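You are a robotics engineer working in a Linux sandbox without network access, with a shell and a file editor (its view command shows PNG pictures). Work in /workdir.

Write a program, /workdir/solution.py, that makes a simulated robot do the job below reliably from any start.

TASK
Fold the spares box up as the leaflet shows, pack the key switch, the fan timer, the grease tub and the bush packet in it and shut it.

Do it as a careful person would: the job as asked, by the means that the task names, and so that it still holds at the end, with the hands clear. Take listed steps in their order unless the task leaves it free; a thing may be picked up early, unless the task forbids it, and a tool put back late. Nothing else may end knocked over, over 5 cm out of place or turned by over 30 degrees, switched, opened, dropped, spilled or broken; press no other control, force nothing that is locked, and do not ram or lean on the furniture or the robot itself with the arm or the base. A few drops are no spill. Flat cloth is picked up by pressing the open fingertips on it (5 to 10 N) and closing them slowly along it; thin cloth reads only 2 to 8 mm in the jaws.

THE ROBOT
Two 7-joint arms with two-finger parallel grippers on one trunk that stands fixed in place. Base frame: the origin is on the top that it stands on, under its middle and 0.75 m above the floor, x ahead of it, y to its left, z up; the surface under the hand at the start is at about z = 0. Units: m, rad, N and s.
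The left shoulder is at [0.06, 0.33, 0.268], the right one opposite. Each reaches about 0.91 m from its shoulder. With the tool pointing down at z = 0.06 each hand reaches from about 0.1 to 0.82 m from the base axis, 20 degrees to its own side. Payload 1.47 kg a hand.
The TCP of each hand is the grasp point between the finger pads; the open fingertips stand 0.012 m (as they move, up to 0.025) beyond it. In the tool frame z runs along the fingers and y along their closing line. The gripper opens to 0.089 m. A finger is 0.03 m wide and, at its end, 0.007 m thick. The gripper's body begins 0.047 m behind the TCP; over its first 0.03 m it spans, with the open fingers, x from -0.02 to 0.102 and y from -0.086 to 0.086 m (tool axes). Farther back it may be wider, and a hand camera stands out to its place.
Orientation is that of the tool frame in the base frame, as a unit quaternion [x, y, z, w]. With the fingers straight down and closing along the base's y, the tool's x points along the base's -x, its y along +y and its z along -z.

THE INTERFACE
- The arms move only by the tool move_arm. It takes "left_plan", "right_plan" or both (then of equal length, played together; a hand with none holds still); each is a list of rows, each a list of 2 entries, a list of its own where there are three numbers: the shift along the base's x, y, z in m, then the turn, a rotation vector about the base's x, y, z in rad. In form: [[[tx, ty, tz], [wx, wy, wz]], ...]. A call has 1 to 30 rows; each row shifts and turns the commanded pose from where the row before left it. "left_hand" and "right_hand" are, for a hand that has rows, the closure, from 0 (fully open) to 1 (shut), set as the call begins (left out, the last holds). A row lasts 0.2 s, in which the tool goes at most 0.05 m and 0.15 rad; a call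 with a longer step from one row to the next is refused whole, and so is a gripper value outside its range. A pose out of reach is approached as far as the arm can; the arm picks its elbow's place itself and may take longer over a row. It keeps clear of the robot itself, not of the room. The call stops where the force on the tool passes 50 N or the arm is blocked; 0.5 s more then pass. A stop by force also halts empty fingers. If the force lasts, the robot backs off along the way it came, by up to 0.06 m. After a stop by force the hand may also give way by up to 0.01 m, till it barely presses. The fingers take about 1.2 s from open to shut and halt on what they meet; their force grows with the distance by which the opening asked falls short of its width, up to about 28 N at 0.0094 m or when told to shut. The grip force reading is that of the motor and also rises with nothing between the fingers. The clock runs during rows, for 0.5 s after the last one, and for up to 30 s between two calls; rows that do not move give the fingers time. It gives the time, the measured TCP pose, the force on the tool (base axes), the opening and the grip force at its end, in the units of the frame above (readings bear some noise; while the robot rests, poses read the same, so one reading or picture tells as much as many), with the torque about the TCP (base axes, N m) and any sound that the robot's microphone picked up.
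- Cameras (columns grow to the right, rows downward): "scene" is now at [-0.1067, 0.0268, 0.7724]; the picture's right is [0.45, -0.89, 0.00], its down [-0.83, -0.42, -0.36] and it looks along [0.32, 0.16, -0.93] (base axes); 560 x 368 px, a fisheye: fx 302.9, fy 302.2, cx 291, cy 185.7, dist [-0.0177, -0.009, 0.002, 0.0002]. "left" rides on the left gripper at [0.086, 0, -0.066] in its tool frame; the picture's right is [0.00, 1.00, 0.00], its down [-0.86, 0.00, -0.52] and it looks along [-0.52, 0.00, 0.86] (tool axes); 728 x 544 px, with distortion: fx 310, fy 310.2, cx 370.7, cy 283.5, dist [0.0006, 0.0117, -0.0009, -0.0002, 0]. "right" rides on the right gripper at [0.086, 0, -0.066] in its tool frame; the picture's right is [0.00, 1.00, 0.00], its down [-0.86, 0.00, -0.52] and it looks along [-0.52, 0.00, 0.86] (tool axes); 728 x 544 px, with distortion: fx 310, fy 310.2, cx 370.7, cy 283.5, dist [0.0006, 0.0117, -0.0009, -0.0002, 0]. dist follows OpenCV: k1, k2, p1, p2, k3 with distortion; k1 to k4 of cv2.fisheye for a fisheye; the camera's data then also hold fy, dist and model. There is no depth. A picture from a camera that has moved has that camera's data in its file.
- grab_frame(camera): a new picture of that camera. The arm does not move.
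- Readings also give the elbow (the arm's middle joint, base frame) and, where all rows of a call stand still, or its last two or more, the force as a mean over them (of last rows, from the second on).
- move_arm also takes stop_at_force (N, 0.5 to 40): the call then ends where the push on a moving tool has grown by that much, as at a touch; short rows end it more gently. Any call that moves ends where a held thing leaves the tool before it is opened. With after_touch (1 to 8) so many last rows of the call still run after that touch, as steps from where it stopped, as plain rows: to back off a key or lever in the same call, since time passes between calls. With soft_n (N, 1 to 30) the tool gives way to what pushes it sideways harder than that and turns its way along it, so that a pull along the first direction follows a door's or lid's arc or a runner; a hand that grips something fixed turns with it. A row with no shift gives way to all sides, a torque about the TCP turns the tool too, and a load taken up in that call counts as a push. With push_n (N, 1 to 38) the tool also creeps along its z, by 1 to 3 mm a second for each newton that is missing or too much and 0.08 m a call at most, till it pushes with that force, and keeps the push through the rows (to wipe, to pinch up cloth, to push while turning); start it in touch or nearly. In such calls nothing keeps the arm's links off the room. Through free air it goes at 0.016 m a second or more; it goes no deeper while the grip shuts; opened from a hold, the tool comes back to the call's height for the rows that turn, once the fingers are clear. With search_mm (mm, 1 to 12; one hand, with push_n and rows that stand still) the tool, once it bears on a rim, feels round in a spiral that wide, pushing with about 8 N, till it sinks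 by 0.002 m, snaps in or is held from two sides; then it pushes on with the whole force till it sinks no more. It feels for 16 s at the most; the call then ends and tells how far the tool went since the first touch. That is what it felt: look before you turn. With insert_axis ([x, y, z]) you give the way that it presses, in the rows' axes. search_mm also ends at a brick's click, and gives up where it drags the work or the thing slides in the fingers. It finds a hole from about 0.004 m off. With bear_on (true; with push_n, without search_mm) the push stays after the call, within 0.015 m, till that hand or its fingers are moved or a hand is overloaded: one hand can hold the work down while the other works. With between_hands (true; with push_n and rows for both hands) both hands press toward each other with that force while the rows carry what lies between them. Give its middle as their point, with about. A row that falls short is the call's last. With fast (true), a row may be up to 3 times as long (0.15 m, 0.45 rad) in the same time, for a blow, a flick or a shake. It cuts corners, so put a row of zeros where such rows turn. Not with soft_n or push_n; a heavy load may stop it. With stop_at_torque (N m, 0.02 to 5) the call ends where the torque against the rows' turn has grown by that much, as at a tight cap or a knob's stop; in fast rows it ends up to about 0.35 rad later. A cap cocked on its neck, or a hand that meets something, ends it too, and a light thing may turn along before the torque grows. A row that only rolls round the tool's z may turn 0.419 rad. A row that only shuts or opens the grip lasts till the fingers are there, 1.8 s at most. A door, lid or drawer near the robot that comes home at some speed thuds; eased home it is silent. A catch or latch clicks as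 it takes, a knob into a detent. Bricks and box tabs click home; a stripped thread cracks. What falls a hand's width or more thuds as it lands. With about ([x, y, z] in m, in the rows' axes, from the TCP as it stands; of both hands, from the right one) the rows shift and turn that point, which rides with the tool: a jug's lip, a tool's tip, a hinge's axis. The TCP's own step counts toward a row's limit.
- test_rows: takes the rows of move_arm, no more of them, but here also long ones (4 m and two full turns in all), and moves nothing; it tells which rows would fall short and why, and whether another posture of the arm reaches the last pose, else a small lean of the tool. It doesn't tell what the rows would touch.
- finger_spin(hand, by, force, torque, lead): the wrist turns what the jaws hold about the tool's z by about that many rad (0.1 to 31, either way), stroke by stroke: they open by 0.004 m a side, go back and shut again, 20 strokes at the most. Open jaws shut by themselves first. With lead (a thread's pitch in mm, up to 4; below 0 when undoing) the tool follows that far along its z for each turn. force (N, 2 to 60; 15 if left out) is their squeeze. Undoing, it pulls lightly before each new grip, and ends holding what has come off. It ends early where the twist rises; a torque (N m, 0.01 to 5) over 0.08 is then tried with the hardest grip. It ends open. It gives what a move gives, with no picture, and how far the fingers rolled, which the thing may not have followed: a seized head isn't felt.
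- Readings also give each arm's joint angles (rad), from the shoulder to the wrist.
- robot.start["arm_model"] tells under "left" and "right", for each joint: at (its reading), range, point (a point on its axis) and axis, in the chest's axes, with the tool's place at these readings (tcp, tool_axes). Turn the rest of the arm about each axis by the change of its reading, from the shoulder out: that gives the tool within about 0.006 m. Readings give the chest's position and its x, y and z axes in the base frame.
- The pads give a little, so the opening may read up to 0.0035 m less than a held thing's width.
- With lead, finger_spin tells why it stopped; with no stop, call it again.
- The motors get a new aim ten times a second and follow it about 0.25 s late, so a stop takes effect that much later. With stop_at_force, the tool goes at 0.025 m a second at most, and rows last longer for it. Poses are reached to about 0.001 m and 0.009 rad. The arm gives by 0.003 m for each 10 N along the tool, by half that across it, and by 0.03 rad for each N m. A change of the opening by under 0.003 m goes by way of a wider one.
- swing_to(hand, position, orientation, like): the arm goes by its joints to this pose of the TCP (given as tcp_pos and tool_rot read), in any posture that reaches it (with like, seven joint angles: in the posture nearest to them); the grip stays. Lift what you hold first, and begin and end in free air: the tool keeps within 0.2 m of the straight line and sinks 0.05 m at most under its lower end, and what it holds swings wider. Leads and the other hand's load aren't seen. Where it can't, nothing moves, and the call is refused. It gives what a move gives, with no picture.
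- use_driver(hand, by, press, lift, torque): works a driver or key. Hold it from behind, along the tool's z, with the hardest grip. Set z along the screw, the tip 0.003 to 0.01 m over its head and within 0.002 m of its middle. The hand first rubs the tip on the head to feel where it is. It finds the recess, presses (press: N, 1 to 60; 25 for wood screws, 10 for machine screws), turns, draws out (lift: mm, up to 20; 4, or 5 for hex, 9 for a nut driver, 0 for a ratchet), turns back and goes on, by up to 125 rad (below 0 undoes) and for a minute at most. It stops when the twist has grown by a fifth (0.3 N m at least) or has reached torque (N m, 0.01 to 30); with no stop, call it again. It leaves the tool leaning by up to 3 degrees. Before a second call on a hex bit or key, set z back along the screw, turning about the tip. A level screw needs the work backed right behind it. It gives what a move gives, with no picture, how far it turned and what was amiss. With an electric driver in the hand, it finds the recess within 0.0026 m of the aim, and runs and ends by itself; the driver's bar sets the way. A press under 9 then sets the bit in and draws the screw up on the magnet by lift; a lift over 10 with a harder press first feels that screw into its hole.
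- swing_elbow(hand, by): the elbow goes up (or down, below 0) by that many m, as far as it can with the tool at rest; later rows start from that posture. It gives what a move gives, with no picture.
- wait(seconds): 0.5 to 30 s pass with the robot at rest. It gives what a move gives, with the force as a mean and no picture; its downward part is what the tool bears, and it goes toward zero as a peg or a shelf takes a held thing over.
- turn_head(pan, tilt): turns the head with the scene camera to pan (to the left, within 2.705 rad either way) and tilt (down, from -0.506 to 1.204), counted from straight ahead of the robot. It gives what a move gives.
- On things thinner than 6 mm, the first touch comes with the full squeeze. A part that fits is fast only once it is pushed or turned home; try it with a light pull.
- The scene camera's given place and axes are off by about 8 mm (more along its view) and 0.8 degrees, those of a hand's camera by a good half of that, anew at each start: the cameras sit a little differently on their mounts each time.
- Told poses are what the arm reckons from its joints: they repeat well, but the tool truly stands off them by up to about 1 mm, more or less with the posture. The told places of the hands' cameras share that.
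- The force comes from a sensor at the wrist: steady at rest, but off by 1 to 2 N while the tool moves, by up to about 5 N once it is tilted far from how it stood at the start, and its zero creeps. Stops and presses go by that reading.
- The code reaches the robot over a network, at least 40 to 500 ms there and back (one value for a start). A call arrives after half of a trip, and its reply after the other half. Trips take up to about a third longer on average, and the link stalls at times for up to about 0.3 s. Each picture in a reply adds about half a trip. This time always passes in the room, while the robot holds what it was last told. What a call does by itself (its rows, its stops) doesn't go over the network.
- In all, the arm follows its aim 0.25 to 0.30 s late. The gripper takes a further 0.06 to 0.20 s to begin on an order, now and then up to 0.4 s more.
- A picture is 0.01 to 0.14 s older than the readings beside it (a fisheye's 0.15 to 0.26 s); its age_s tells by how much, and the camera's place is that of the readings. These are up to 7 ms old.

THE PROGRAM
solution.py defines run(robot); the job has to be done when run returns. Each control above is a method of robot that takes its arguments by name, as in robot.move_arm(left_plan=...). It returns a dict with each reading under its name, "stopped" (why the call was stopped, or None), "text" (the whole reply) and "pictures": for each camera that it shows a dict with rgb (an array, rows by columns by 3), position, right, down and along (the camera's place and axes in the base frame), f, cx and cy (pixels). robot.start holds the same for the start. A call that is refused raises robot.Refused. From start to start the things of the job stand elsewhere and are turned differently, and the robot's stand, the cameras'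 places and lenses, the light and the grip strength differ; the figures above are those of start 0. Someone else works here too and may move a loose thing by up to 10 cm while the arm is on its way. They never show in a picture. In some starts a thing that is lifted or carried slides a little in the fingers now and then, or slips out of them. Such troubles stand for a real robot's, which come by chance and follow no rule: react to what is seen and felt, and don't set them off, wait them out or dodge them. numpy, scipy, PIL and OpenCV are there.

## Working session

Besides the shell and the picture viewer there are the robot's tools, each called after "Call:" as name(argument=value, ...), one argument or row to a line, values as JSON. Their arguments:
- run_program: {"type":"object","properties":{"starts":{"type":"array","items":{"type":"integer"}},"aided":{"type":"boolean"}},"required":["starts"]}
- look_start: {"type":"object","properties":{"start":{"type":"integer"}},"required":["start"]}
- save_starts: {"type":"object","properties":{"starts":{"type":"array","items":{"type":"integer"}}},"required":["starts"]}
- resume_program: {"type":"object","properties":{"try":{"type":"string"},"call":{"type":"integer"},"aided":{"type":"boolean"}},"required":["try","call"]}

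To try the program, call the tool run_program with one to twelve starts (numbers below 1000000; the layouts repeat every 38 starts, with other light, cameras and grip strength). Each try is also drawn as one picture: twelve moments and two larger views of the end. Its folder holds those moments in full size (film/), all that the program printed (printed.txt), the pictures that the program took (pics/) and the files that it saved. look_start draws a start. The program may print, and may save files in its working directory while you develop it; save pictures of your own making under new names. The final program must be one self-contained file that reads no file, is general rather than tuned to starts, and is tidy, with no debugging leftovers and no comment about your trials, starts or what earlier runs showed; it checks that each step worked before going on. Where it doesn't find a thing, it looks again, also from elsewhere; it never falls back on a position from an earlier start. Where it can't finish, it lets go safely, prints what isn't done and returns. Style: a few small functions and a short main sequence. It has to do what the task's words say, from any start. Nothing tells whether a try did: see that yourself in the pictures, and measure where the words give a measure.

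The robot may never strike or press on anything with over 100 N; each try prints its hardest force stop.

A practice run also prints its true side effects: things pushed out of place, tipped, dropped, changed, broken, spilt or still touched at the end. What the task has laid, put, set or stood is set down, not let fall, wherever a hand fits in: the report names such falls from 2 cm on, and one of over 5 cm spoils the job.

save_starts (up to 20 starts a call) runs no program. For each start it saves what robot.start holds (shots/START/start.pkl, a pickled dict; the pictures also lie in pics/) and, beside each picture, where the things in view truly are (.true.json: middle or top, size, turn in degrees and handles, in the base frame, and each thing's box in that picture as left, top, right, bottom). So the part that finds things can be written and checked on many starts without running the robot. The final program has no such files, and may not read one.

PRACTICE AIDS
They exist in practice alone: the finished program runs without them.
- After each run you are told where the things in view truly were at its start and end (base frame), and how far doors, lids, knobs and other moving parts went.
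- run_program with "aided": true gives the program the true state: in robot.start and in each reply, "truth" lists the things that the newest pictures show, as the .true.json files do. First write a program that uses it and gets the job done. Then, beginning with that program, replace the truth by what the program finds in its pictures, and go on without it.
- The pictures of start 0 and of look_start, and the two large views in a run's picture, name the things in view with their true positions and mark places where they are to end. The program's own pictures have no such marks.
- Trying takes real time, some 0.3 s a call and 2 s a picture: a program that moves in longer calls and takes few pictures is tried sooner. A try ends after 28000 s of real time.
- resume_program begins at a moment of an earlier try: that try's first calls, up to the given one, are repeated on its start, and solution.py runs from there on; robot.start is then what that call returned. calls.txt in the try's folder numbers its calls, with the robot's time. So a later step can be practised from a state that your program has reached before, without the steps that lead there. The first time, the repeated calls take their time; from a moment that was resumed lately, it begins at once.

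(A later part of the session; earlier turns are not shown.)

```bash
cd /workdir; cat src/30_ops*
```

```text
# Laying the blank ready

# Where the fingertips may press on the flat blank.
SPOTS = np.array(across([(45, 138), (100, 95), (103, 35), (103, -30), (100, -88), (88, -195), (35, -255),
                         (40, -150), (40, -60), (40, 60)]))


def from_arm(hand, tip, points):
    """How far points are from the line between an arm's base and its fingertips."""
    arm, away = tip - BASES[hand], points - BASES[hand]
    share = np.clip(np.sum(arm * away, -1) / np.sum(arm * arm, -1), 0, 1)
    return distance(away, share[..., None] * arm)


def best_spots(path):
    """Two spots on the blank, far apart, that the hands can follow along the most of the path, and how far."""
    tips = spread_out(SPOTS, path)
    left, right = tips[:, :, None], tips[:, None]
    fine = (left[..., 1] - right[..., 1] > 70)
    for hand, own, other in ((LEFT, left, right), (RIGHT, right, left)):
        fine &= (np.abs(distance(own, BASES[hand]) - 400) < 192) & (own[..., 0] > 70)
        fine &= (distance(own, 0) > 125) & (from_arm(hand, own, other) > 175)
    counts = np.logical_and.accumulate(fine).sum(0)
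    merit = (counts + 1) * np.interp(distance(SPOTS[:, None], SPOTS), (175, 200, 260, 400), (0, 0.6, 1, 1.02))
    i, j = np.unravel_index(merit.argmax(), merit.shape)
    return {LEFT: SPOTS[i], RIGHT: SPOTS[j]}, counts[i, j]


def over_spots(spots, box, z):
    return {hand: np.array([*place(box, spot, z, 0)[:3], 75 if hand == LEFT else -75, 0, 0])
            for hand, spot in spots.items()}


def slide(arms, spots, path):
    """Presses both hands' fingertips on the flat blank and slides it along the path."""
    arms.travel(over_spots(spots, path[0], CARD + 4))
    arms.play({hand: [arms.aim[hand]] * 5 for hand in spots}, push_n=6)
    z = {hand: arms.aim[hand][2] for hand in spots}
    log('press', z[LEFT], z[RIGHT], arms.force(LEFT), arms.force(RIGHT))
    arms.play({hand: [over_spots(spots, box, z[hand])[hand] for box in path] for hand in spots}, step=4, push_n=6)
    log('slid', arms.force(LEFT), arms.force(RIGHT))
    arms.travel({hand: arms.raised(hand, 200) for hand in spots})


def near(box, goal, mm, degrees):
    return distance(box[:2], goal[:2]) < mm and abs(box[2] - goal[2]) < degrees


def bring_blank(bench):
    """Slides the blank to where there is room to fold it, with its lid to the right."""
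    goal = best_place(bench.room, FLAT_ROOM, (305, 0))
    for _ in range(16):
        bench.box[2] = (bench.box[2] + 180) % 360 - 180
        if near(bench.box, goal, 8, 3):
            return
        path = slide_path(bench.room, bench.box, goal)
        spots, count = best_spots(path)
        log('slide', goal, *spots.values(), count, path[count - 1], clearance(bench.room, BLANK, path).min())
        if count < 2:
            break
        bench.arms.hover(over_spots(spots, path[0], 200))
        seen = bench.glance()
        if seen and near(bench.box, path[0], 25, 6):
            path += np.linspace(bench.box - path[0], 0, len(path))
            slide(bench.arms, spots, path[:count])
            bench.box = path[count - 1]
            seen = bench.glance()
        if not seen:
            bench.survey()
    raise Unfinished('the blank could not be slid to a free place')


def prepare(bench):
    """Finds the blank, slides it to a free place and calibrates the hands' cameras on it."""
    bench.survey()
    for _ in range(3):
        bring_blank(bench)
        if bench.calibrate(RIGHT) and bench.calibrate(LEFT):
            bring_blank(bench)
            return bench.look()
        bench.survey()
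    raise Unfinished('the blank cannot be made out')


# Folding

def hold(bench, hand, ready, spot, azimuth, lean=(0, 0), force=34, z=CARD):
    """Pins the box down with the shut fingers of one hand, with the other one at its ready pose."""
    reach = distance(bench.pose(spot, z, 0)[:2], BASES[hand])
    lean = bench.leaning(hand, [spot], lean, least=np.clip(reach, NEAREST, 320))
    pin = bench.pose(spot, z + 2.5 + np.hypot(*lean) / 6, azimuth, lean)
    bench.arms.travel({hand: pin, OTHER[hand]: ready}, width=0)
    bench.arms.bear(hand, force)


class Flap:
    """A flap as the narrow side of shut fingers works on it; r runs outward from the box's middle."""

    def __init__(self, bench, hand, name, along, azimuth, edge=None):
        self.bench, self.arms, self.hand, self.azimuth, self.table = bench, bench.arms, hand, azimuth, 0
        _, outward, self.root, outline = PANELS[name]
        self.edge = edge or max(outline @ unit(outward))
        self.length, self.pressed = self.edge - self.root, None
        self.out, self.hinge = unit(outward + bench.box[2]), turned(np.abs(unit(outward + 90)), bench.box[2])
        self.origin = bench.box[:2] + along * self.hinge

    def dip(self, lean):
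        return np.abs(np.radians([lean @ self.out, lean @ self.hinge])) @ [HALF_FINGER, 6]

    def at(self, r, z):
        """The pose with the fingers' inner corner at r and so high over the table."""
        xy = self.origin + (r + HALF_FINGER) * self.out
        lean = lean_off(self.hand, xy)
        return np.array([*xy, self.table + z + self.dip(lean), self.azimuth + self.bench.box[2], *lean])

    def corner(self, pose):
        return np.array([(pose[:2] - self.origin) @ self.out - HALF_FINGER, pose[2] - self.dip(pose[4:]) - self.table])

    def behind(self, angle):
        """The pose that holds the flap at this angle."""
        return self.at(*(turned((self.length - 9, -1.5), angle) + (self.root, 1)))

    def reach(self, pin):
        """Pins the box with the other hand and feels for the table in front of the flap."""
        hold(self.bench, OTHER[self.hand], self.at(self.edge + 9, 6), *pin)
        touched = self.arms.touch(self.hand, self.at(self.edge + 9, -4), step=2)
        self.table = self.corner(self.arms.pose(self.hand))[1]
        if not touched or self.table > 3 or self.arms.force(OTHER[self.hand])[2] < 12:
            raise Unfinished('the fingers did not get to a flap')

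    def press_edge(self, force):
        """Presses on the flap's edge."""
        self.arms.move(self.hand, self.at(self.edge + 9, 0.3), self.at(self.edge - 1, 0.3), step=3)
        self.arms.press(self.hand, [*(force * self.out), 2], 0.35, 5)
        log('edge', self.table, self.corner(self.arms.pose(self.hand)) - (self.edge, 0), self.arms.force(self.hand))
        self.pressed = self.corner(self.arms.aim[self.hand])

    def feel_edge(self, force, least):
        """Presses on the edge and takes its place from the feel; gives the shift from where it was seen."""
        self.press_edge(force)
        off = np.clip(self.corner(self.arms.pose(self.hand))[0] - self.edge, least, 4)
        self.origin += off * self.out
        self.pressed[0] -= off
        return off * self.out

    def swing(self, angles, shorter=0):
        """Takes the edge along its arc through these angles, on a radius so much shorter than the first one."""
        arm, low = self.pressed - (self.root, 0)
        way = np.maximum(arm - shorter, self.length - 13) * unit(np.array(angles))
        self.arms.move(self.hand, *[self.at(self.root + r, low + z) for r, z in way.T], step=6)

    def loosen(self):
        """Takes the edge up a little and eases it back, which leaves it standing just off the table."""
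        self.swing([*range(3, 21, 3), 18, 18, *range(18, 0, -3)])
        self.arms.move(self.hand, self.at(self.edge + 4, 4), step=1.5)
        log('  loosened', *[f'{abbr(n)}={a:.1f}' for n, a in sorted(true_folds(0).items()) if n in ('front wall', 'wall top', 'inner wall')] if self.edge == 166 and snap(self.arms, self.hand, True) else '')

    def pry(self, force, stops=(4, 9), curl=0):
        """Takes the edge up by friction and lets it spring back; tells whether it stayed on the fingers."""
        arms, shorter = self.arms, 0
        for angles in np.split(np.arange(3, 65, 3), stops):
            self.swing(angles, shorter + curl * np.minimum(angles / 42, 1) ** 2)
            push = turned([arms.force(self.hand)[:2] @ self.out, arms.force(self.hand)[2]], -angles[-1])
            shorter -= np.clip(0.3 * (push[0] - force), -1.5, 1.5)
            log('lifted', angles[-1], push, np.linalg.norm(self.corner(arms.pose(self.hand)) - (self.root, 0)) - self.length)
            if angles[-1] > 25 and np.linalg.norm(push) < 1.3:
                break
        arms.move(self.hand, self.at(self.root + 0.7 * self.length, self.length),
                  self.at(self.edge + 8, self.length / 2), self.at(self.edge + 8, 2), step=15)
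        log('  pried', *[f'{abbr(n)}={a:.1f}' for n, a in sorted(true_folds(0).items()) if n in ('front wall', 'wall top', 'inner wall')] if self.edge == 166 and snap(arms, self.hand, True) else '')
        return angles[-1] > 45

    def push_to(self, angle):
        self.arms.move(self.hand, *map(self.behind, np.arange(18, angle, 8)), self.behind(angle), step=8)

    def set_at(self, angle):
        """Holds the flap at the angle till its crease has set, and lets it come back."""
        asked = angle
        for _ in range(4):
            r, z = self.corner(self.arms.pose(self.hand)) - (self.root, 1)
            asked += np.clip(angle - 2.5 - np.degrees(np.arctan2(z, r)), -6, 6)
            self.arms.move(self.hand, *[self.behind(asked)] * 5)
        log('held', asked, self.arms.force(self.hand))
        self.arms.move(self.hand, *map(self.behind, np.linspace(angle, 90, 5)),
                       self.at(self.root + self.length / 2, self.length), step=12)


def crease(bench, hand, pin, name, along, azimuth, force, angle):
    """Lifts a flap by its edge and folds it so far over that it springs back to about square."""
    flap = Flap(bench, hand, name, along, azimuth)
    flap.reach(pin)
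    if bench.folds.get(name, 0) < 45:
        flap.feel_edge(force, -2.5)
        flap.pry(force)
    flap.push_to(angle)
    flap.set_at(angle)


def fold_side(bench, name, effort):
    """Stands a side up; the hand that is nearer to the box works on the near side."""
    own, s = (RIGHT, 1) if bench.box[1] < 40 else (LEFT, -1)
    if name == 'far side':
        crease(bench, OTHER[own], [(-45, -45 * s), -45 * s], name, 45 * s, -180 * s, 11 + effort, 148 + effort)
    else:
        draw_box(bench, best_place(bench.room, SIDED_ROOM, (325, bench.box[1])), (86.5, 0), 90)
        crease(bench, own, [(35, 50 * s), 70 * s, (15, 3 * s)], name, 40 * s, 180 * s, 11 + effort, 148 + effort)
    bench.folds.update({name.replace('side', ear): -24 for ear in ('front ear', 'back ear')})


def pinch(arms, goals, hand, width=40):
    """Takes the hands to their goals and shuts one of them on card; gives the thickness that it holds."""
    arms.travel(goals, z=80, width={other: width * (other == hand) for other in goals})
    arms.move(hand, *[goals[hand]] * 5, width=0)
    log('pinch', arms.width(hand), arms.force(hand))
    return arms.width(hand)


def let_go(arms, hand, width=40):
    arms.move(hand, *[arms.aim[hand]] * 4, width=width)


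def fold_ear(bench, name, effort):
    """Sweeps an ear in, well past square, while the other hand holds its side upright."""
    arms, sx, sy = bench.arms, 1 if 'far' in name else -1, 1 if 'front' in name else -1
    hand = LEFT if sy > 0 else RIGHT
    bearing = heading(hand, bench.pose((120 * sx, 100 * sy), 0, 0)[:2]) - bench.box[2]
    azimuth = sy * min(70, 135 + sy * bearing)

    def spot(a, gap=0.0):
        along, normal = unit(a)[::-1] * [-sx, sy], unit(a) * [sx, sy]
        bulk = np.abs(turned(normal, -azimuth)) @ [HALF_FINGER, 6]
        return np.array([86.5 * sx, 68 * sy]) + 34 * along + (bulk + 1.5 + gap) * normal

    cramped = distance(bench.pose((86.5 * sx, -35 * sy), 0, 0)[:2], BASES[OTHER[hand]]) < 270
    held = (86.5 * sx, -sy * (20 if cramped else 35))
    slant = bench.leaning(OTHER[hand], [held], (0, 0 if cramped else -20 * sy), toward=(0, 1))
    grip = bench.pose(held, 18, -90 * sy, slant)
    spots = [spot(-26, 15), *map(spot, np.linspace(-10, 157 + 3 * effort, 15))]
    lean = bench.leaning(hand, spots, slant + (0, sy * (19 if cramped else 25)))
    poses = [bench.pose(xy - 12 * np.tan(np.radians(lean)), 23, azimuth, lean) for xy in spots]
    if pinch(arms, {OTHER[hand]: grip, hand: poses[0]}, OTHER[hand]) > 0.8:
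        arms.move(hand, *poses, *poses[-1:] * 13, step=10)
        log('ear', arms.force(hand), lean, cramped)
        arms.move(hand, *poses[-1:-5:-1], step=10)
    let_go(arms, OTHER[hand])


def pry_front(bench, flap):
    """Gets the edge of the inner wall off the table, pressing harder at each try."""
    bench.box[:2] += flap.feel_edge(8, -1)
    flap.loosen()
    for force in (7, 9, 11):
        flap.press_edge(force)
        if flap.pry(force, stops=(4, 7, 9, 11, 13, 16), curl=3.5):
            return
    raise Unfinished('the front wall does not come up')


def roll_front(bench):
    """Raises the front wall and lays the inner wall over the ears; tells whether the fingers rest on it."""
    draw_box(bench, best_place(bench.room, EARED_ROOM, bench.box[:2]), (86.5, 0), 90, slack=8)
    flap = Flap(bench, LEFT, 'front wall', 0, 90, edge=166)
    flap.reach([(0, -56), 0, (0, -24), 28])
    if bench.folds.get('front wall', 0) < 12:
        pry_front(bench, flap)
    else:
        flap.length -= 8
    flap.push_to(90)
    way = (88, flap.length - 10.5), (72, flap.length - 12.5), (59, flap.length / 2 + 26), (45, 62), (47, 55)
    bench.arms.move(LEFT, *[bench.pose((0, y), z, 90) for y, z in way], step=6)
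    log('rolled', bench.arms.force(LEFT))
    return bench.arms.touch(LEFT, bench.pose((0, 52), 37, 90), force=6)


def jaws(bench, inner, z, width):
    """The left hand's pose astride the front wall, with the inner fingertip at this y and z."""
    return bench.pose((0, inner + width / 2), z - shortening(width), 0)


def follow_down(bench):
    """Opens the fingers that rest on the inner wall, and swings it down with the inner one."""
    arms = bench.arms
    log('topped', arms.force(LEFT), arms.pose(LEFT)[2])
    arms.move(LEFT, bench.pose((0, 47), 53, 90), bench.pose((0, 37), 54, 0), step=6)
    for inner, z, width in ((37, 54, 14), (36, 54, 30), (35, 54, 45), (35, 53, 58), (35, 41, 58), (35, 38, 44),
                            (38, 32, 38), (43, 24, 33)):
        arms.move(LEFT, *[jaws(bench, inner, z, width)] * 2, width=width, step=6)
        if arms.force(LEFT)[2] > 22:
            raise Unfinished('the inner wall does not go down')


def pinch_front(bench):
    """Pinches the foot of the inner wall against the front wall, again and again till they meet."""
    arms = bench.arms
    for _ in range(6):
        arms.insist(LEFT, *[jaws(bench, 48, 18, 28)] * 2, width=28, step=6)
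        arms.insist(LEFT, jaws(bench, 46, 5.5, 28), step=4)
        log('down', arms.force(LEFT), arms.width(LEFT), arms.pose(LEFT)[2])
        outward = unit(bench.box[2] + 90)
        bench.box[:2] += np.clip(0.25 * (arms.force(LEFT)[:2] @ outward - 2), 0, 2) * outward
        arms.insist(LEFT, *[bench.pose((0, 68), 6, 0)] * 12, width=0)
        log('pinch', arms.width(LEFT), arms.force(LEFT))
        if arms.width(LEFT) < 11:
            break
    for width in (5, 8.5, 12, 36):
        arms.move(LEFT, *[bench.pose((0, 68), 6, 0)] * 3, width=width)
    arms.lift(LEFT)


def lock_front(bench):
    """Pinches the double wall together and presses on its top; tells whether both tabs were heard to click."""
    arms, locked = bench.arms, bench.arms.clicks + 2
    follow_down(bench)
    for _ in range(3):
        pinch_front(bench)
        for x in (0, -45, 45):
            arms.travel({LEFT: bench.pose((x, 66), 56, 90)}, width=0)
            arms.touch(LEFT, bench.pose((x, 66), 40, 90), force=25)
            log('seated', arms.force(LEFT), arms.pose(LEFT)[2])
            if arms.clicks >= locked:
                return True
        arms.travel({LEFT: jaws(bench, 40, 30, 40)}, width=40)
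    return False


def fold_front(bench):
    """Rolls the front wall over the ears, till its tabs have clicked home."""
    for _ in range(4):
        mark(bench, 'front wall')
        if attempt(bench, roll_front) and attempt(bench, lock_front):
            bench.folds.update({part: 90 for part in PANELS if 'front' in part}, **{'wall top': 90, 'inner wall': 90})
            bench.folds.update({'far side': 89, 'near side': 89})
            return bench.look()
        bench.arms.lift(LEFT, 130)
        bench.look('front wall')
    raise Unfinished('the front wall could not be locked')


def draw_box(bench, goal, handle=(0, 68), azimuth=0, slack=12, z=20):
    """Draws the box by one of its walls to another place."""
    arms = bench.arms
    for _ in range(3):
        if near(bench.box, goal, slack, slack / 2):
            return
        log('carry', goal)
        goals = {RIGHT: kept_off(RIGHT, bench.pose((0, -220), HIGH, -90)), LEFT: bench.pose(handle, z, azimuth)}
        if 1 < pinch(arms, goals, LEFT) < 14:
            arms.move(LEFT, place(goal, handle, z, azimuth), step=15, turn=4)
            bench.box = goal
        let_go(arms, LEFT)
        bench.look()


def fold_wing(bench, name, effort):
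    if name == 'far wing':
        draw_box(bench, best_place(bench.room, FAR_WING_ROOM, (305, 60)))
        spot = np.clip(245 - bench.box[0], -55, -30), -228
        crease(bench, LEFT, [spot, -70, (0, -18)], name, -174, -180, 11 + effort, 149 + 2 * effort)
    else:
        draw_box(bench, best_place(bench.room, NEAR_WING_ROOM, (350, 60)))
        crease(bench, RIGHT, [(35, -165), 70, (15, 3)], name, -178, 180, 11 + effort, 151 + 2 * effort)


def fold_tuck(bench, name, effort):
    draw_box(bench, best_place(bench.room, NEAR_WING_ROOM, (350, 60)))
    crease(bench, RIGHT, [(20, -170), 0, (0, 25)], name, -25, -90, 13 + effort, 135 + 2 * effort)


def on_lid(wall, lid, r, off):
    """The y and z of a point r along the lid and off its middle plane, with the two folds at these angles."""
    frame = panel_frames([0, 0, 0], {'back wall': wall, 'lid': lid})['lid']
    return on_panel(frame, (0, -117 - r), off)[1:]


def hold_front(bench, ready):
    hold(bench, LEFT, ready, (30, 79), 90, (5, 12), 18, 49)


def lift_lid(bench, _, effort):
    """Pulls the lid up by its tuck, so that it stays high enough for a finger to get under it."""
    arms, wall, lid = bench.arms, bench.folds.get('back wall', 0), bench.folds.get('lid', 0)

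    def grip(a):
        y, z = on_lid(wall + a, lid, 134.5, 17)
        return bench.pose((-30, y), z, 0, (0, wall + lid + 0.85 * a - 7))

    top = 52 + 2 * effort - wall - lid
    hold_front(bench, grip(0) + [0, 0, 70, 0, 0, 0])
    arms.travel({RIGHT: grip(0)}, width=40)
    arms.move(RIGHT, *[grip(0)] * 4, width=0)
    log('tuck pinch', arms.width(RIGHT), arms.force(RIGHT))
    arms.move(RIGHT, *map(grip, np.linspace(0, top, 13)), *[grip(top)] * 15, step=12)
    log('lid up', arms.force(RIGHT), arms.force(LEFT)); snap(arms, LEFT)
    arms.move(RIGHT, *map(grip, np.linspace(top, top - 28, 7)), step=12)
    let_go(arms, RIGHT)
    arms.insist(RIGHT, arms.aim[RIGHT] + [*(50 * attitude(arms.aim[RIGHT]).apply([0, 0, -1])), 0, 0, 0])
    arms.lift(RIGHT, 170)
    bench.folds['lid'] = 2


def behind_lid(bench, wall, lid, r, lean, gap=0.0):
    """The right hand's pose with the fingertips' front corner on the lid's outer face."""
    y, z = on_lid(wall, lid, r, -CARD / 2 - gap) + HALF_FINGER * unit(lean) * [-1, 1]
    return bench.pose((-10, y), z, -90, (0, lean))


def push_upright(bench):
    """Gets the right fingers under the lid and pushes until the back wall stands."""
    arms, wall, lid = bench.arms, bench.folds['back wall'], bench.folds['lid']
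    ready = behind_lid(bench, wall, lid, 131, -40, 12) + [*turned((0, -45), bench.box[2]), 0, 0, 0, 0]
    hold_front(bench, np.array([*ready[:2], HIGH, *ready[3:]]))
    arms.move(RIGHT, ready)
    arms.move(RIGHT, behind_lid(bench, wall, lid, 115, -40, 12), step=10)
    log('under', arms.force(RIGHT), arms.pose(RIGHT))
    arms.move(RIGHT, *[behind_lid(bench, a, lid, 115, -40, 12) for a in np.arange(wall, 62 - 0.75 * lid, 6)],
              behind_lid(bench, 50, 20, 90, -40), behind_lid(bench, 58, 15, 50, -38), step=10)
    log('behind', arms.force(RIGHT))
    arms.move(RIGHT, behind_lid(bench, 75, 15, 50, -30), behind_lid(bench, 90, 22, 50, -20), step=8)
    log('upright', arms.force(RIGHT)); snap(arms, LEFT)


def raise_back(bench, *_):
    """Holds the back wall upright till its crease has set."""
    arms = bench.arms
    push_upright(bench)
    arms.move(RIGHT, *[arms.aim[RIGHT]] * 15, behind_lid(bench, 65, 15, 50, -35), behind_lid(bench, 40, 10, 60, -40),
              behind_lid(bench, 25, 5, 170, -30), step=12)
    arms.lift(RIGHT, HIGH)


def shut_lid(bench, *_):
    """Lowers the lid with one hand while the other steadies the box and then guides the tuck in."""
    arms = bench.arms

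    def lower(wall, *angles):
        arms.move(RIGHT, *[behind_lid(bench, wall, a, 50, -15) for a in angles], step=5)
        log('lower', angles[-1], arms.force(RIGHT), arms.force(LEFT)); snap(arms, LEFT)

    def guide(y, z):
        return bench.pose((30, y + HALF_FINGER), z, 90, (5, 5))

    push_upright(bench)
    lower(90, 35, 48, 58)
    if arms.force(RIGHT)[2] > 10:
        raise Unfinished('a wing does not go into the box')
    arms.lift(LEFT, 66)
    arms.move(LEFT, guide(82, 54), step=5)
    lower(88, 69)
    arms.move(LEFT, guide(59.5, 53), step=4)
    lower(88, 76, 84)
    arms.move(LEFT, guide(110, 80))
    lower(86, 90)
    arms.touch(RIGHT, behind_lid(bench, 86, 110, 50, -15), force=8)
    arms.press(RIGHT, [0, 0, 12], 0.2, 4)
    log('pressed', arms.force(RIGHT), arms.pose(RIGHT)[2]); snap(arms, LEFT)
    arms.move(RIGHT, *[arms.aim[RIGHT]] * 30)
    arms.move(RIGHT, arms.raised(RIGHT, 58), step=1)
    log('eased', arms.force(RIGHT), arms.pose(RIGHT)[2]); snap(arms, LEFT)
    bench.folds['back wall'] = 87


def attempt(bench, action, *details):
    """Gives what the action gives; where it is broken off, the hands let go and rise."""
    try:
        return action(bench, *details)
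    except (Unfinished, bench.arms.robot.Refused) as trouble:
        log('  > broken off:', trouble)
        bench.arms.withdraw()


def fold(bench, name, action, rest, least, parts=()):
    """Does one fold and measures it; does it again, harder, till its angle (with the parts') is at least so large."""
    for effort in range(4):
        mark(bench, name)
        attempt(bench, action, name, effort)
        bench.folds[name] = rest
        bench.look(name)
        if sum(bench.folds[part] for part in (name, *parts)) >= least:
            return
    raise Unfinished(f'the {name} could not be folded')
```

```bash
cd /workdir; cat src/10_motion.py src/24_table.py src/28_bench.py
```

```text
"""Folds the spares box, packs the four things in it and shuts it.

Lengths are in mm and angles in degrees. A place on the table is (x, y, yaw). A hand's pose is (x, y, z) of its
shut fingertips, the azimuth of its camera side, and its lean from upright toward x and toward y.
"""
from collections import namedtuple

import cv2
import numpy as np
from scipy import ndimage
from scipy.spatial.transform import Rotation

LEFT, RIGHT = 'left', 'right'
OTHER = {LEFT: RIGHT, RIGHT: LEFT}
BASES = {LEFT: np.array([60, 330]), RIGHT: np.array([60, -330])}
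TIP = 24.0  # from the TCP to the ends of the shut fingers
HALF_FINGER = 15.4  # half of a finger's width
WRIST = 271.0  # from the fingertips to the wrist
NEAREST = 215.0  # the least distance of a wrist from its arm's base
HIGH = 225.0  # the fingertips' height for looking down at the table
CARRY = 72.0  # the fingertips' height for carrying a thing over the box's walls


class Unfinished(Exception):
    """A step of the job could not be done."""


# Moving the hands

def unit(degrees):
    return np.array([np.cos(np.radians(degrees)), np.sin(np.radians(degrees))])


def distance(points, point):
    return np.linalg.norm(points - point, axis=-1)


def turned(points, degrees):
    c, s = unit(degrees)
    return np.asarray(points, float) @ np.array([[c, s], [-s, c]])


def heading(hand, xy):
    """The direction from an arm's base to a place on the table."""
    away = np.asarray(xy) - BASES[hand]
    return np.degrees(np.arctan2(away[..., 1], away[..., 0]))


def lack(hand, xy):
    """The shift that takes a place out to where the arm's wrist is clear of its own base."""
    return max(NEAREST - distance(xy, BASES[hand]), 0) * unit(heading(hand, xy))


def kept_off(hand, pose):
    return pose + [*lack(hand, pose[:2]), 0, 0, 0, 0]


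def lean_off(hand, xy):
    return np.degrees(lack(hand, xy) / WRIST)


def lean_turn(lean):
    return Rotation.from_rotvec([-lean[1], lean[0], 0], degrees=True)


def attitude(pose):
    return lean_turn(pose[4:]) * Rotation.from_euler('xz', [180, pose[3]], degrees=True)


def tcp(pose):
    return (pose[:3] - attitude(pose).apply([0, 0, TIP])) / 1000


def place(frame, xy, z, azimuth, lean=(0, 0)):
    """A hand pose given in a frame (x, y, yaw) on the table."""
    return np.array([*(frame[:2] + turned(xy, frame[2])), z, azimuth + frame[2], *turned(lean, frame[2])])


def shortening(width):
    """How far fingers opened to this width end short of shut ones."""
    return 54.2 - np.sqrt(55 ** 2 - (width / 2 - 9) ** 2)


def row_count(span, step, turn):
    most = turn if np.abs(np.delete(span, 3)).max() > 1e-6 else 22
    return int(max(np.linalg.norm(span[:3]) / step, np.linalg.norm(span[3:]) / most)) + 1


def rows(poses):
    """The rows of move_arm that lead through these poses."""
    return [[(tcp(b) - tcp(a)).tolist(), (attitude(b) * attitude(a).inv()).as_rotvec().tolist()]
            for a, b in zip(poses, poses[1:])]


class Arms:
    """The two arms, with their newest readings and the poses that they were last told."""

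    def __init__(self, robot):
        self.robot, self.reply, self.clicks = robot, dict(robot.start), 0
        self.aim = {hand: self.pose(hand) for hand in (LEFT, RIGHT)}

    def pose(self, hand):
        rotation = Rotation.from_quat(self.reply[hand + '_tool_rot'])
        down = rotation.apply([0, 0, 1])
        slant = np.hypot(down[0], down[1]) + 1e-9
        lean = -down[:2] / slant * np.degrees(np.arctan2(slant, -down[2]))
        x = (lean_turn(lean).inv() * rotation).apply([1, 0, 0])
        least = -225 if hand == LEFT else -135
        azimuth = (np.degrees(np.arctan2(x[1], x[0])) - least) % 360 + least
        return np.array([*(1000 * np.array(self.reply[hand + '_tcp_pos']) + TIP * down), azimuth, *lean])

    def force(self, hand):
        return np.array(self.reply[hand + '_contact_force'])

    def width(self, hand):
        return 1000 * self.reply[hand + '_width']

    def play(self, paths, step=44, turn=8, width=None, **options):
        """Moves the hands through their poses, in step with each other; tells whether they got to the end."""
        line = [np.array([self.aim[hand] for hand in paths])]
        for poses in map(np.array, zip(*paths.values())):
            count = max(row_count(span, step, turn) for span in poses - line[-1])
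            line += list(np.linspace(line[-1], poses, count + 1)[1:])
        if width is not None:
            widths = width if isinstance(width, dict) else dict.fromkeys(paths, width)
            options.update({hand + '_hand': float(np.clip(1 - widths[hand] / 89, 0, 1)) for hand in paths})
        for first in range(0, len(line) - 1, 30):
            plans = {hand + '_plan': rows(np.array(line)[first:first + 31, i]) for i, hand in enumerate(paths)}
            self.reply.update(self.robot.move_arm(**plans, **options))
            self.clicks += self.reply.pop('heard', '').count('click')
            short = bool(self.reply['stopped']) or 'out of reach' in self.reply['text']
            if short:
                break
        for hand, poses in paths.items():
            self.aim[hand] = self.pose(hand) if short or 'push_n' in options else poses[-1]
        return not short

    def move(self, hand, *poses, **options):
        return self.play({hand: poses}, **options)

    def insist(self, hand, *poses, **options):
        """Moves, and goes again where the call ends early."""
        return any(self.move(hand, *poses, **options) for _ in range(3))

    def touch(self, hand, pose, force=2.0, step=3):
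        """Goes toward the pose till the hand meets something; tells whether it did."""
        self.move(hand, pose, step=step, stop_at_force=force)
        return bool(self.reply['stopped'])

    def raised(self, hand, z):
        pose = self.aim[hand].copy()
        pose[2] = max(pose[2], z)
        return pose

    def over(self, hand, pose, z):
        """The way to a pose from above, crossing at height z or more; the hand spins where it is highest."""
        start, above = self.raised(hand, z), pose.copy()
        above[2] = max(pose[2], z)
        spun = (start if start[2] >= above[2] else above).copy()
        bearing = heading(hand, spun[:2])
        spun[3] = np.clip(above[3] if start[2] >= above[2] else start[3], bearing - 165, bearing + 165)
        return [start, kept_off(hand, (start + spun) / 2), spun, kept_off(hand, (spun + above) / 2), above, pose]

    def travel(self, goals, z=70, slack=4, **options):
        """Takes the hands over what stands on the table to their goals."""
        for _ in range(3):
            arrived = self.play({hand: self.over(hand, pose, z) for hand, pose in goals.items()}, **options)
            self.aim.update({hand: self.pose(hand) for hand in goals})
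            if arrived and self.play({hand: [pose] for hand, pose in goals.items()}):
                return
        if max(distance(self.pose(hand), pose) for hand, pose in goals.items()) > slack:
            raise Unfinished('a hand did not get to its place')

    def lift(self, hand, z=70):
        self.insist(hand, self.raised(hand, z))
        self.aim[hand] = self.pose(hand)

    def withdraw(self):
        """Sets down or lets go of whatever a hand has in its jaws, and takes both hands up."""
        for hand in (LEFT, RIGHT):
            self.aim[hand] = pose = self.pose(hand)
            if self.reply[hand + '_grip_force'] > 8 and self.width(hand) > 1:
                if self.width(hand) > 15:
                    self.touch(hand, np.array([*pose[:2], 2, *pose[3:]]), force=4, step=5)
                self.move(hand, *[self.aim[hand]] * 5, width=self.width(hand) + 12)
            self.lift(hand, HIGH)

    def swing(self, hand, pose):
        """Goes to the pose by the joints, with the elbow straight over the line from the shoulder to the hand."""
        side, bearing = -1 if hand == LEFT else 1, heading(hand, pose[:2])
        try:
            self.reply.update(self.robot.swing_to(
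                hand=hand, position=tcp(pose).tolist(), orientation=attitude(pose).as_quat().tolist(),
                like=[side * np.radians(bearing), 0, 0, 2.5, 0, 0.8, side * np.radians(bearing - pose[3])]))
            self.aim[hand] = self.pose(hand)
        except self.robot.Refused:
            log('swing refused')
            self.travel({hand: pose}, z=110, slack=50)

    def hover(self, goals, by_joints=False):
        """Takes the hands, shut, to places high over the table, and sets their elbows straight there."""
        goals = {hand: kept_off(hand, pose) for hand, pose in goals.items()}
        if not by_joints:
            self.travel(goals, z=110, slack=50, width=0)
        for hand, pose in goals.items():
            if by_joints or abs(self.reply[hand + '_joint angles'][2]) > 0.3:
                self.swing(hand, pose)

    def press(self, hand, force, give, rounds):
        """Moves on, by give mm for each newton that is missing, till what the hand touches pushes back so hard."""
        for _ in range(rounds):
            shift = np.clip(give * (self.force(hand) - force), -6, 6)
            self.move(hand, *[self.aim[hand] + [*shift, 0, 0, 0]] * 2, step=4)

    def bear(self, hand, force):
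        """Presses down, and keeps pressing till that hand is moved again."""
        self.press(hand, [0, 0, force], 0.2, 4)
        log('pressed', self.force(hand), self.pose(hand))
        along = force * np.cos(np.radians(np.hypot(*self.aim[hand][4:])))
        self.move(hand, *[self.aim[hand]] * 3, push_n=float(along), bear_on=True)
        log('bear', self.force(hand), self.pose(hand))


# Finding things and free room on the table

CELL = 4.0
GROUND = np.dstack(np.meshgrid(np.arange(-200, 700, CELL), np.arange(-800, 900, CELL), 0.0, indexing='ij'))
TRAY, TRAY_FLOOR = np.array(across([(100, -100), (100, 100)])), 8.0

# Points of the box frame that need free room at each stage of the folding.
BLANK = np.vstack([rim(panel[3], 40)[0] for panel in PANELS.values()])
FLAT_ROOM = np.vstack([BLANK, [(171, -45), (171, 45), (0, 207)]])
SIDED_ROOM = np.vstack([BLANK[BLANK[:, 0] < 119], [(140, -110), (140, 110), (-171, -40), (-171, 40), (0, 207)]])
EARED_ROOM = np.vstack([BLANK[np.abs(BLANK[:, 0]) < 119], [(-8, 207), (8, 207)]])
WALLED = np.vstack([rim(across([(88, -248), (88, 73)]), 25)[0], rim(PANELS['tuck'][3], 40)[0],
                    [(0, 95), (-118, -162), (-118, -228)]])
FAR_WING_ROOM = np.vstack([WALLED, [(118, -162), (118, -228), (155, -178)]])
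NEAR_WING_ROOM = np.vstack([WALLED, [(-155, -178), (-25, -325), (100, 0), (100, -175)]])


def from_above(views, pick, z=0):
    """The most that any view shows of something at each cell of the table, at height z."""
    return np.max([sample(np.float32(pick(view)), view.project(GROUND + [0, 0, z])) for view in views], 0)


def box_outlines(folds):
    frames = panel_frames([0, 0, 0], folds)
    return [on_panel(frames[name], panel[3])[:, :2] for name, panel in PANELS.items()]


def footprint(outlines, frame, corner=GROUND[0, 0, :2], shape=GROUND.shape[:2]):
    mask = np.zeros(shape, np.float32)
    for outline in outlines:
        cells = (frame[:2] + turned(outline, frame[2]) - corner) / CELL
        cv2.fillPoly(mask, [np.round(cells[:, ::-1]).astype(np.int32)], 1)
    return mask


def search_shape(evidence, outlines, yaws, margin=5, allowed=np.abs(GROUND[..., 0] - 220) <= 240):
    """The place on the table where a shape best fills the evidence for it, with none around it, and how well."""
    found = []
    for yaw in yaws:
        shape = footprint(outlines, np.array([0, 0, yaw]), -82 * CELL, (165, 165))
        border = cv2.dilate(shape, np.ones((2 * margin + 1,) * 2)) - shape
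        score = cv2.filter2D(evidence, -1, (shape - 2 * border) / shape.sum(), borderType=cv2.BORDER_CONSTANT)
        score[~allowed] = -np.inf
        found.append((score.max(), *GROUND.reshape(-1, 3)[score.argmax(), :2], yaw))
    return np.array(max(found)[1:]), max(found)[0]


def search_box(views, folds, last):
    """The box's rough place; once it has folds, it is only sought near its last place."""
    evidence = np.where(from_above(views, lambda v: v.wood) > 0.5, -1, from_above(views, lambda v: v.white))
    if not folds:
        return search_shape(evidence, box_outlines(folds), range(-180, 180, 3))[0]
    around = distance(GROUND[..., :2], last[:2]) < 130
    return search_shape(evidence, box_outlines(folds), last[2] + np.arange(-45, 46, 3), allowed=around)[0]


def search_tray(views):
    green, wood = (from_above(views, pick, TRAY_FLOOR) for pick in (lambda v: v.green, lambda v: v.wood))
    return search_shape(green - 0.3 * wood * (1 - green), [0.94 * TRAY], range(0, 90, 2))[0]


def free_room(views, box, folds, tray):
    """For each cell, how far the nearest of the other things on the table is (below 0 within one)."""
    own = cv2.dilate(footprint(box_outlines(folds), box), np.ones((7, 7))) > 0
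    coloured = from_above(views, lambda v: (v.colour > 0.3) & (v.wood < 0.1)) > 0.5
    upright = (from_above(views, lambda v: v.white) > 0.5) & (GROUND[..., 0] > 390) & ~own
    taken = (coloured | upright) & (from_above(views, lambda v: v.wood) < 0.95)
    taken = ndimage.binary_closing(ndimage.binary_opening(taken, iterations=2), iterations=6)
    taken |= footprint([0.94 * TRAY], tray) > 0
    return CELL * (ndimage.distance_transform_edt(~taken) - ndimage.distance_transform_edt(taken)) - 12


def spread_out(points, places):
    """Points of the box frame in the base frame, for each of many places of the box."""
    flat = np.asarray(points, float) @ [1, 1j]
    moved = flat * np.exp(1j * np.radians(places[..., 2:])) + places[..., :1] + 1j * places[..., 1:2]
    return np.stack([moved.real, moved.imag], -1)


def clearance(room, points, places):
    cells = np.clip((spread_out(points, places) - GROUND[0, 0, :2]) / CELL + 0.5, 0, np.array(room.shape) - 1)
    return room[cells[..., 0].astype(int), cells[..., 1].astype(int)].min(-1)


def best_place(room, points, wish):
    """A place with room for these points of the box frame: as near to the wished one as may be."""
    places = np.stack(np.meshgrid(np.arange(240, 380, 5), np.arange(-260, 261, 5), np.arange(-15, 16, 5)), -1)
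    places = places.reshape(-1, 3).astype(float)
    cost = 8 * np.maximum(6 - clearance(room, points, places), 0) + np.abs(places - [*wish, 0]) @ [1, 0.5, 3]
    return places[cost.argmin()]


def slide_path(room, start, goal):
    """A short way for the flat blank that keeps it off the other things, as many places."""
    def lay(stops):
        ends = np.concatenate([np.broadcast_to(start, (len(stops), 1, 3)), stops,
                               np.broadcast_to(goal, (len(stops), 1, 3))], 1)
        return np.concatenate([np.linspace(ends[:, i], ends[:, i + 1], 17, axis=1)[:, 1:] for i in range(3)], 1)

    random, best = np.random.default_rng(0), np.linspace(start, goal, 4)[1:3]
    for scatter in (90, 90, 60, 40, 25, 15):
        stops = best + random.normal(size=(400, 2, 3)) * [scatter, scatter, scatter / 3]
        stops[0] = best
        paths = lay(stops)
        steps = np.linalg.norm(np.diff(paths, axis=1, prepend=np.broadcast_to(start, (400, 1, 3))) * [1, 1, 2], axis=2)
        trouble = np.maximum(20 - clearance(room, BLANK, paths), 0) + np.maximum(120 - paths[..., 0], 0) / 4
        best = stops[np.argmin(np.sum(steps * (1 + (trouble / 8) ** 2), 1))]
    return np.vstack([start, lay(best[None])[0]])


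# Keeping track of the box

class Bench:
    """What the robot knows: the box's place and folds, the free room, and how its cameras sit."""

    def __init__(self, arms):
        self.arms, self.box, self.folds, self.tray, self.room, self.lost = arms, None, {}, None, None, {}
        self.mounts = {camera: np.zeros(6) for camera in (LEFT, RIGHT, 'scene')}

    def view(self, camera):
        return View(self.arms.robot.grab_frame(camera=camera)['pictures'][camera], self.mounts[camera], camera)

    def pose(self, xy, z, azimuth, lean=(0, 0)):
        return place(self.box, xy, z, azimuth, lean)

    def leaning(self, hand, spots, lean=(0, 0), toward=None, least=NEAREST):
        """Adds to the lean till the wrist is far enough from its own base at these spots of the box frame."""
        away = np.array(spots) - turned(BASES[hand] - self.box[:2], -self.box[2])
        toward = away.mean(0) if toward is None else np.array(toward) * np.sign(away.mean(0) @ toward)
        leans = lean + np.arange(28)[:, None] * toward / np.linalg.norm(toward)
        wrists = away + WRIST * np.sin(np.radians(leans))[:, None]
        return leans[np.minimum(np.linalg.norm(wrists, axis=2).min(1), least).argmax()]

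    def survey(self):
        """Looks over the whole table from several places."""
        arms, views = self.arms, []
        arms.play({hand: [arms.raised(hand, HIGH), np.array([min(pose[0], 320), pose[1], HIGH, *pose[3:]])]
                   for hand, pose in arms.aim.items()}, width=0)
        arms.reply.update(arms.robot.turn_head(pan=0.0, tilt=1.2))
        for x, y, azimuth in ((280, 260, -150), (330, 340, 0), (300, 120, 0)):
            arms.hover({RIGHT: np.array([x, -y, HIGH, -azimuth, 0, 0]), LEFT: np.array([x, y, HIGH, azimuth, 0, 0])},
                       by_joints=not views)
            views += [self.view(camera) for camera in (LEFT, RIGHT, 'scene')[:2 + (y > 300)]]
        self.box, self.tray = search_box(views, self.folds, self.box), search_tray(views)
        self.room = free_room([view for view in views if view.camera['model'] != 'fisheye'],
                              self.box, self.folds, self.tray)
        log('survey', self.box, true_box(), self.tray)

    def update(self, views, name='', slack=1):
        """Takes the box's place, and the named fold, from the views; tells whether the box could be made out."""
        states = [{name: angle} for angle in ANGLES]
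        if name in MEASURED_WITH:
            states = [{**state, MEASURED_WITH[name]: angle} for state in states for angle in ANGLES]

        def fit(guess):
            box, folds, quality = fit_box(views, guess, self.folds, slack)
            if name.endswith(' ear'):
                folds[name] = ear_angle(views, box, folds, name)
            elif name:
                box, folds, quality = fit_box(views, box, likeliest_folds(views, box, folds, states), slack / 2)
            report(self, box, folds, quality)
            return box, folds, quality

        fits = [fit(self.box)]
        if fits[0][2] < 0.75:
            fits.append(fit(search_box(views, self.folds, self.box)))
        box, folds, quality = max(fits, key=lambda found: found[2])
        if quality > 0.6:
            self.box = box
            self.folds.update({part: folds.get(part, 0) for part in states[0] if part})
        return quality > 0.6

    def glance(self):
        """Finds the flat blank from where the hands are, even with a camera that is not yet calibrated."""
        return any(self.update([self.view(hand)], slack=3) for hand in (RIGHT, LEFT))

    def look(self, name=''):
        """Looks at the box with both hands from above, and measures the named fold."""
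        for _ in range(3):
            self.arms.hover({LEFT: self.pose((0, 55), HIGH, 90), RIGHT: self.pose((0, -155), HIGH, -90)})
            if self.update([self.view(LEFT), self.view(RIGHT)], name):
                return
            self.survey()
        raise Unfinished('the box cannot be made out')

    def calibrate(self, hand):
        """Finds how the hand's camera sits from views of the flat blank from all round."""
        side, views = 1 if hand == LEFT else -1, []
        for azimuth in (90, -30, -150):
            self.arms.hover({OTHER[hand]: self.pose((20, -50 - 240 * side), HIGH, -90 * side),
                             hand: self.pose((max(10, 305 - self.box[0]), -50 + 30 * side), 190, azimuth * side)})
            views.append(self.view(hand))
        box, _, quality = fit_box(views, self.box, {}, slack=3)
        log('calibrate', hand, views[0].mount * [1, 1, 1, 10, 10, 10], box, true_box(), 100 * quality)
        if quality > 0.6:
            self.box, self.mounts[hand] = box, views[0].mount
        return quality > 0.6
```

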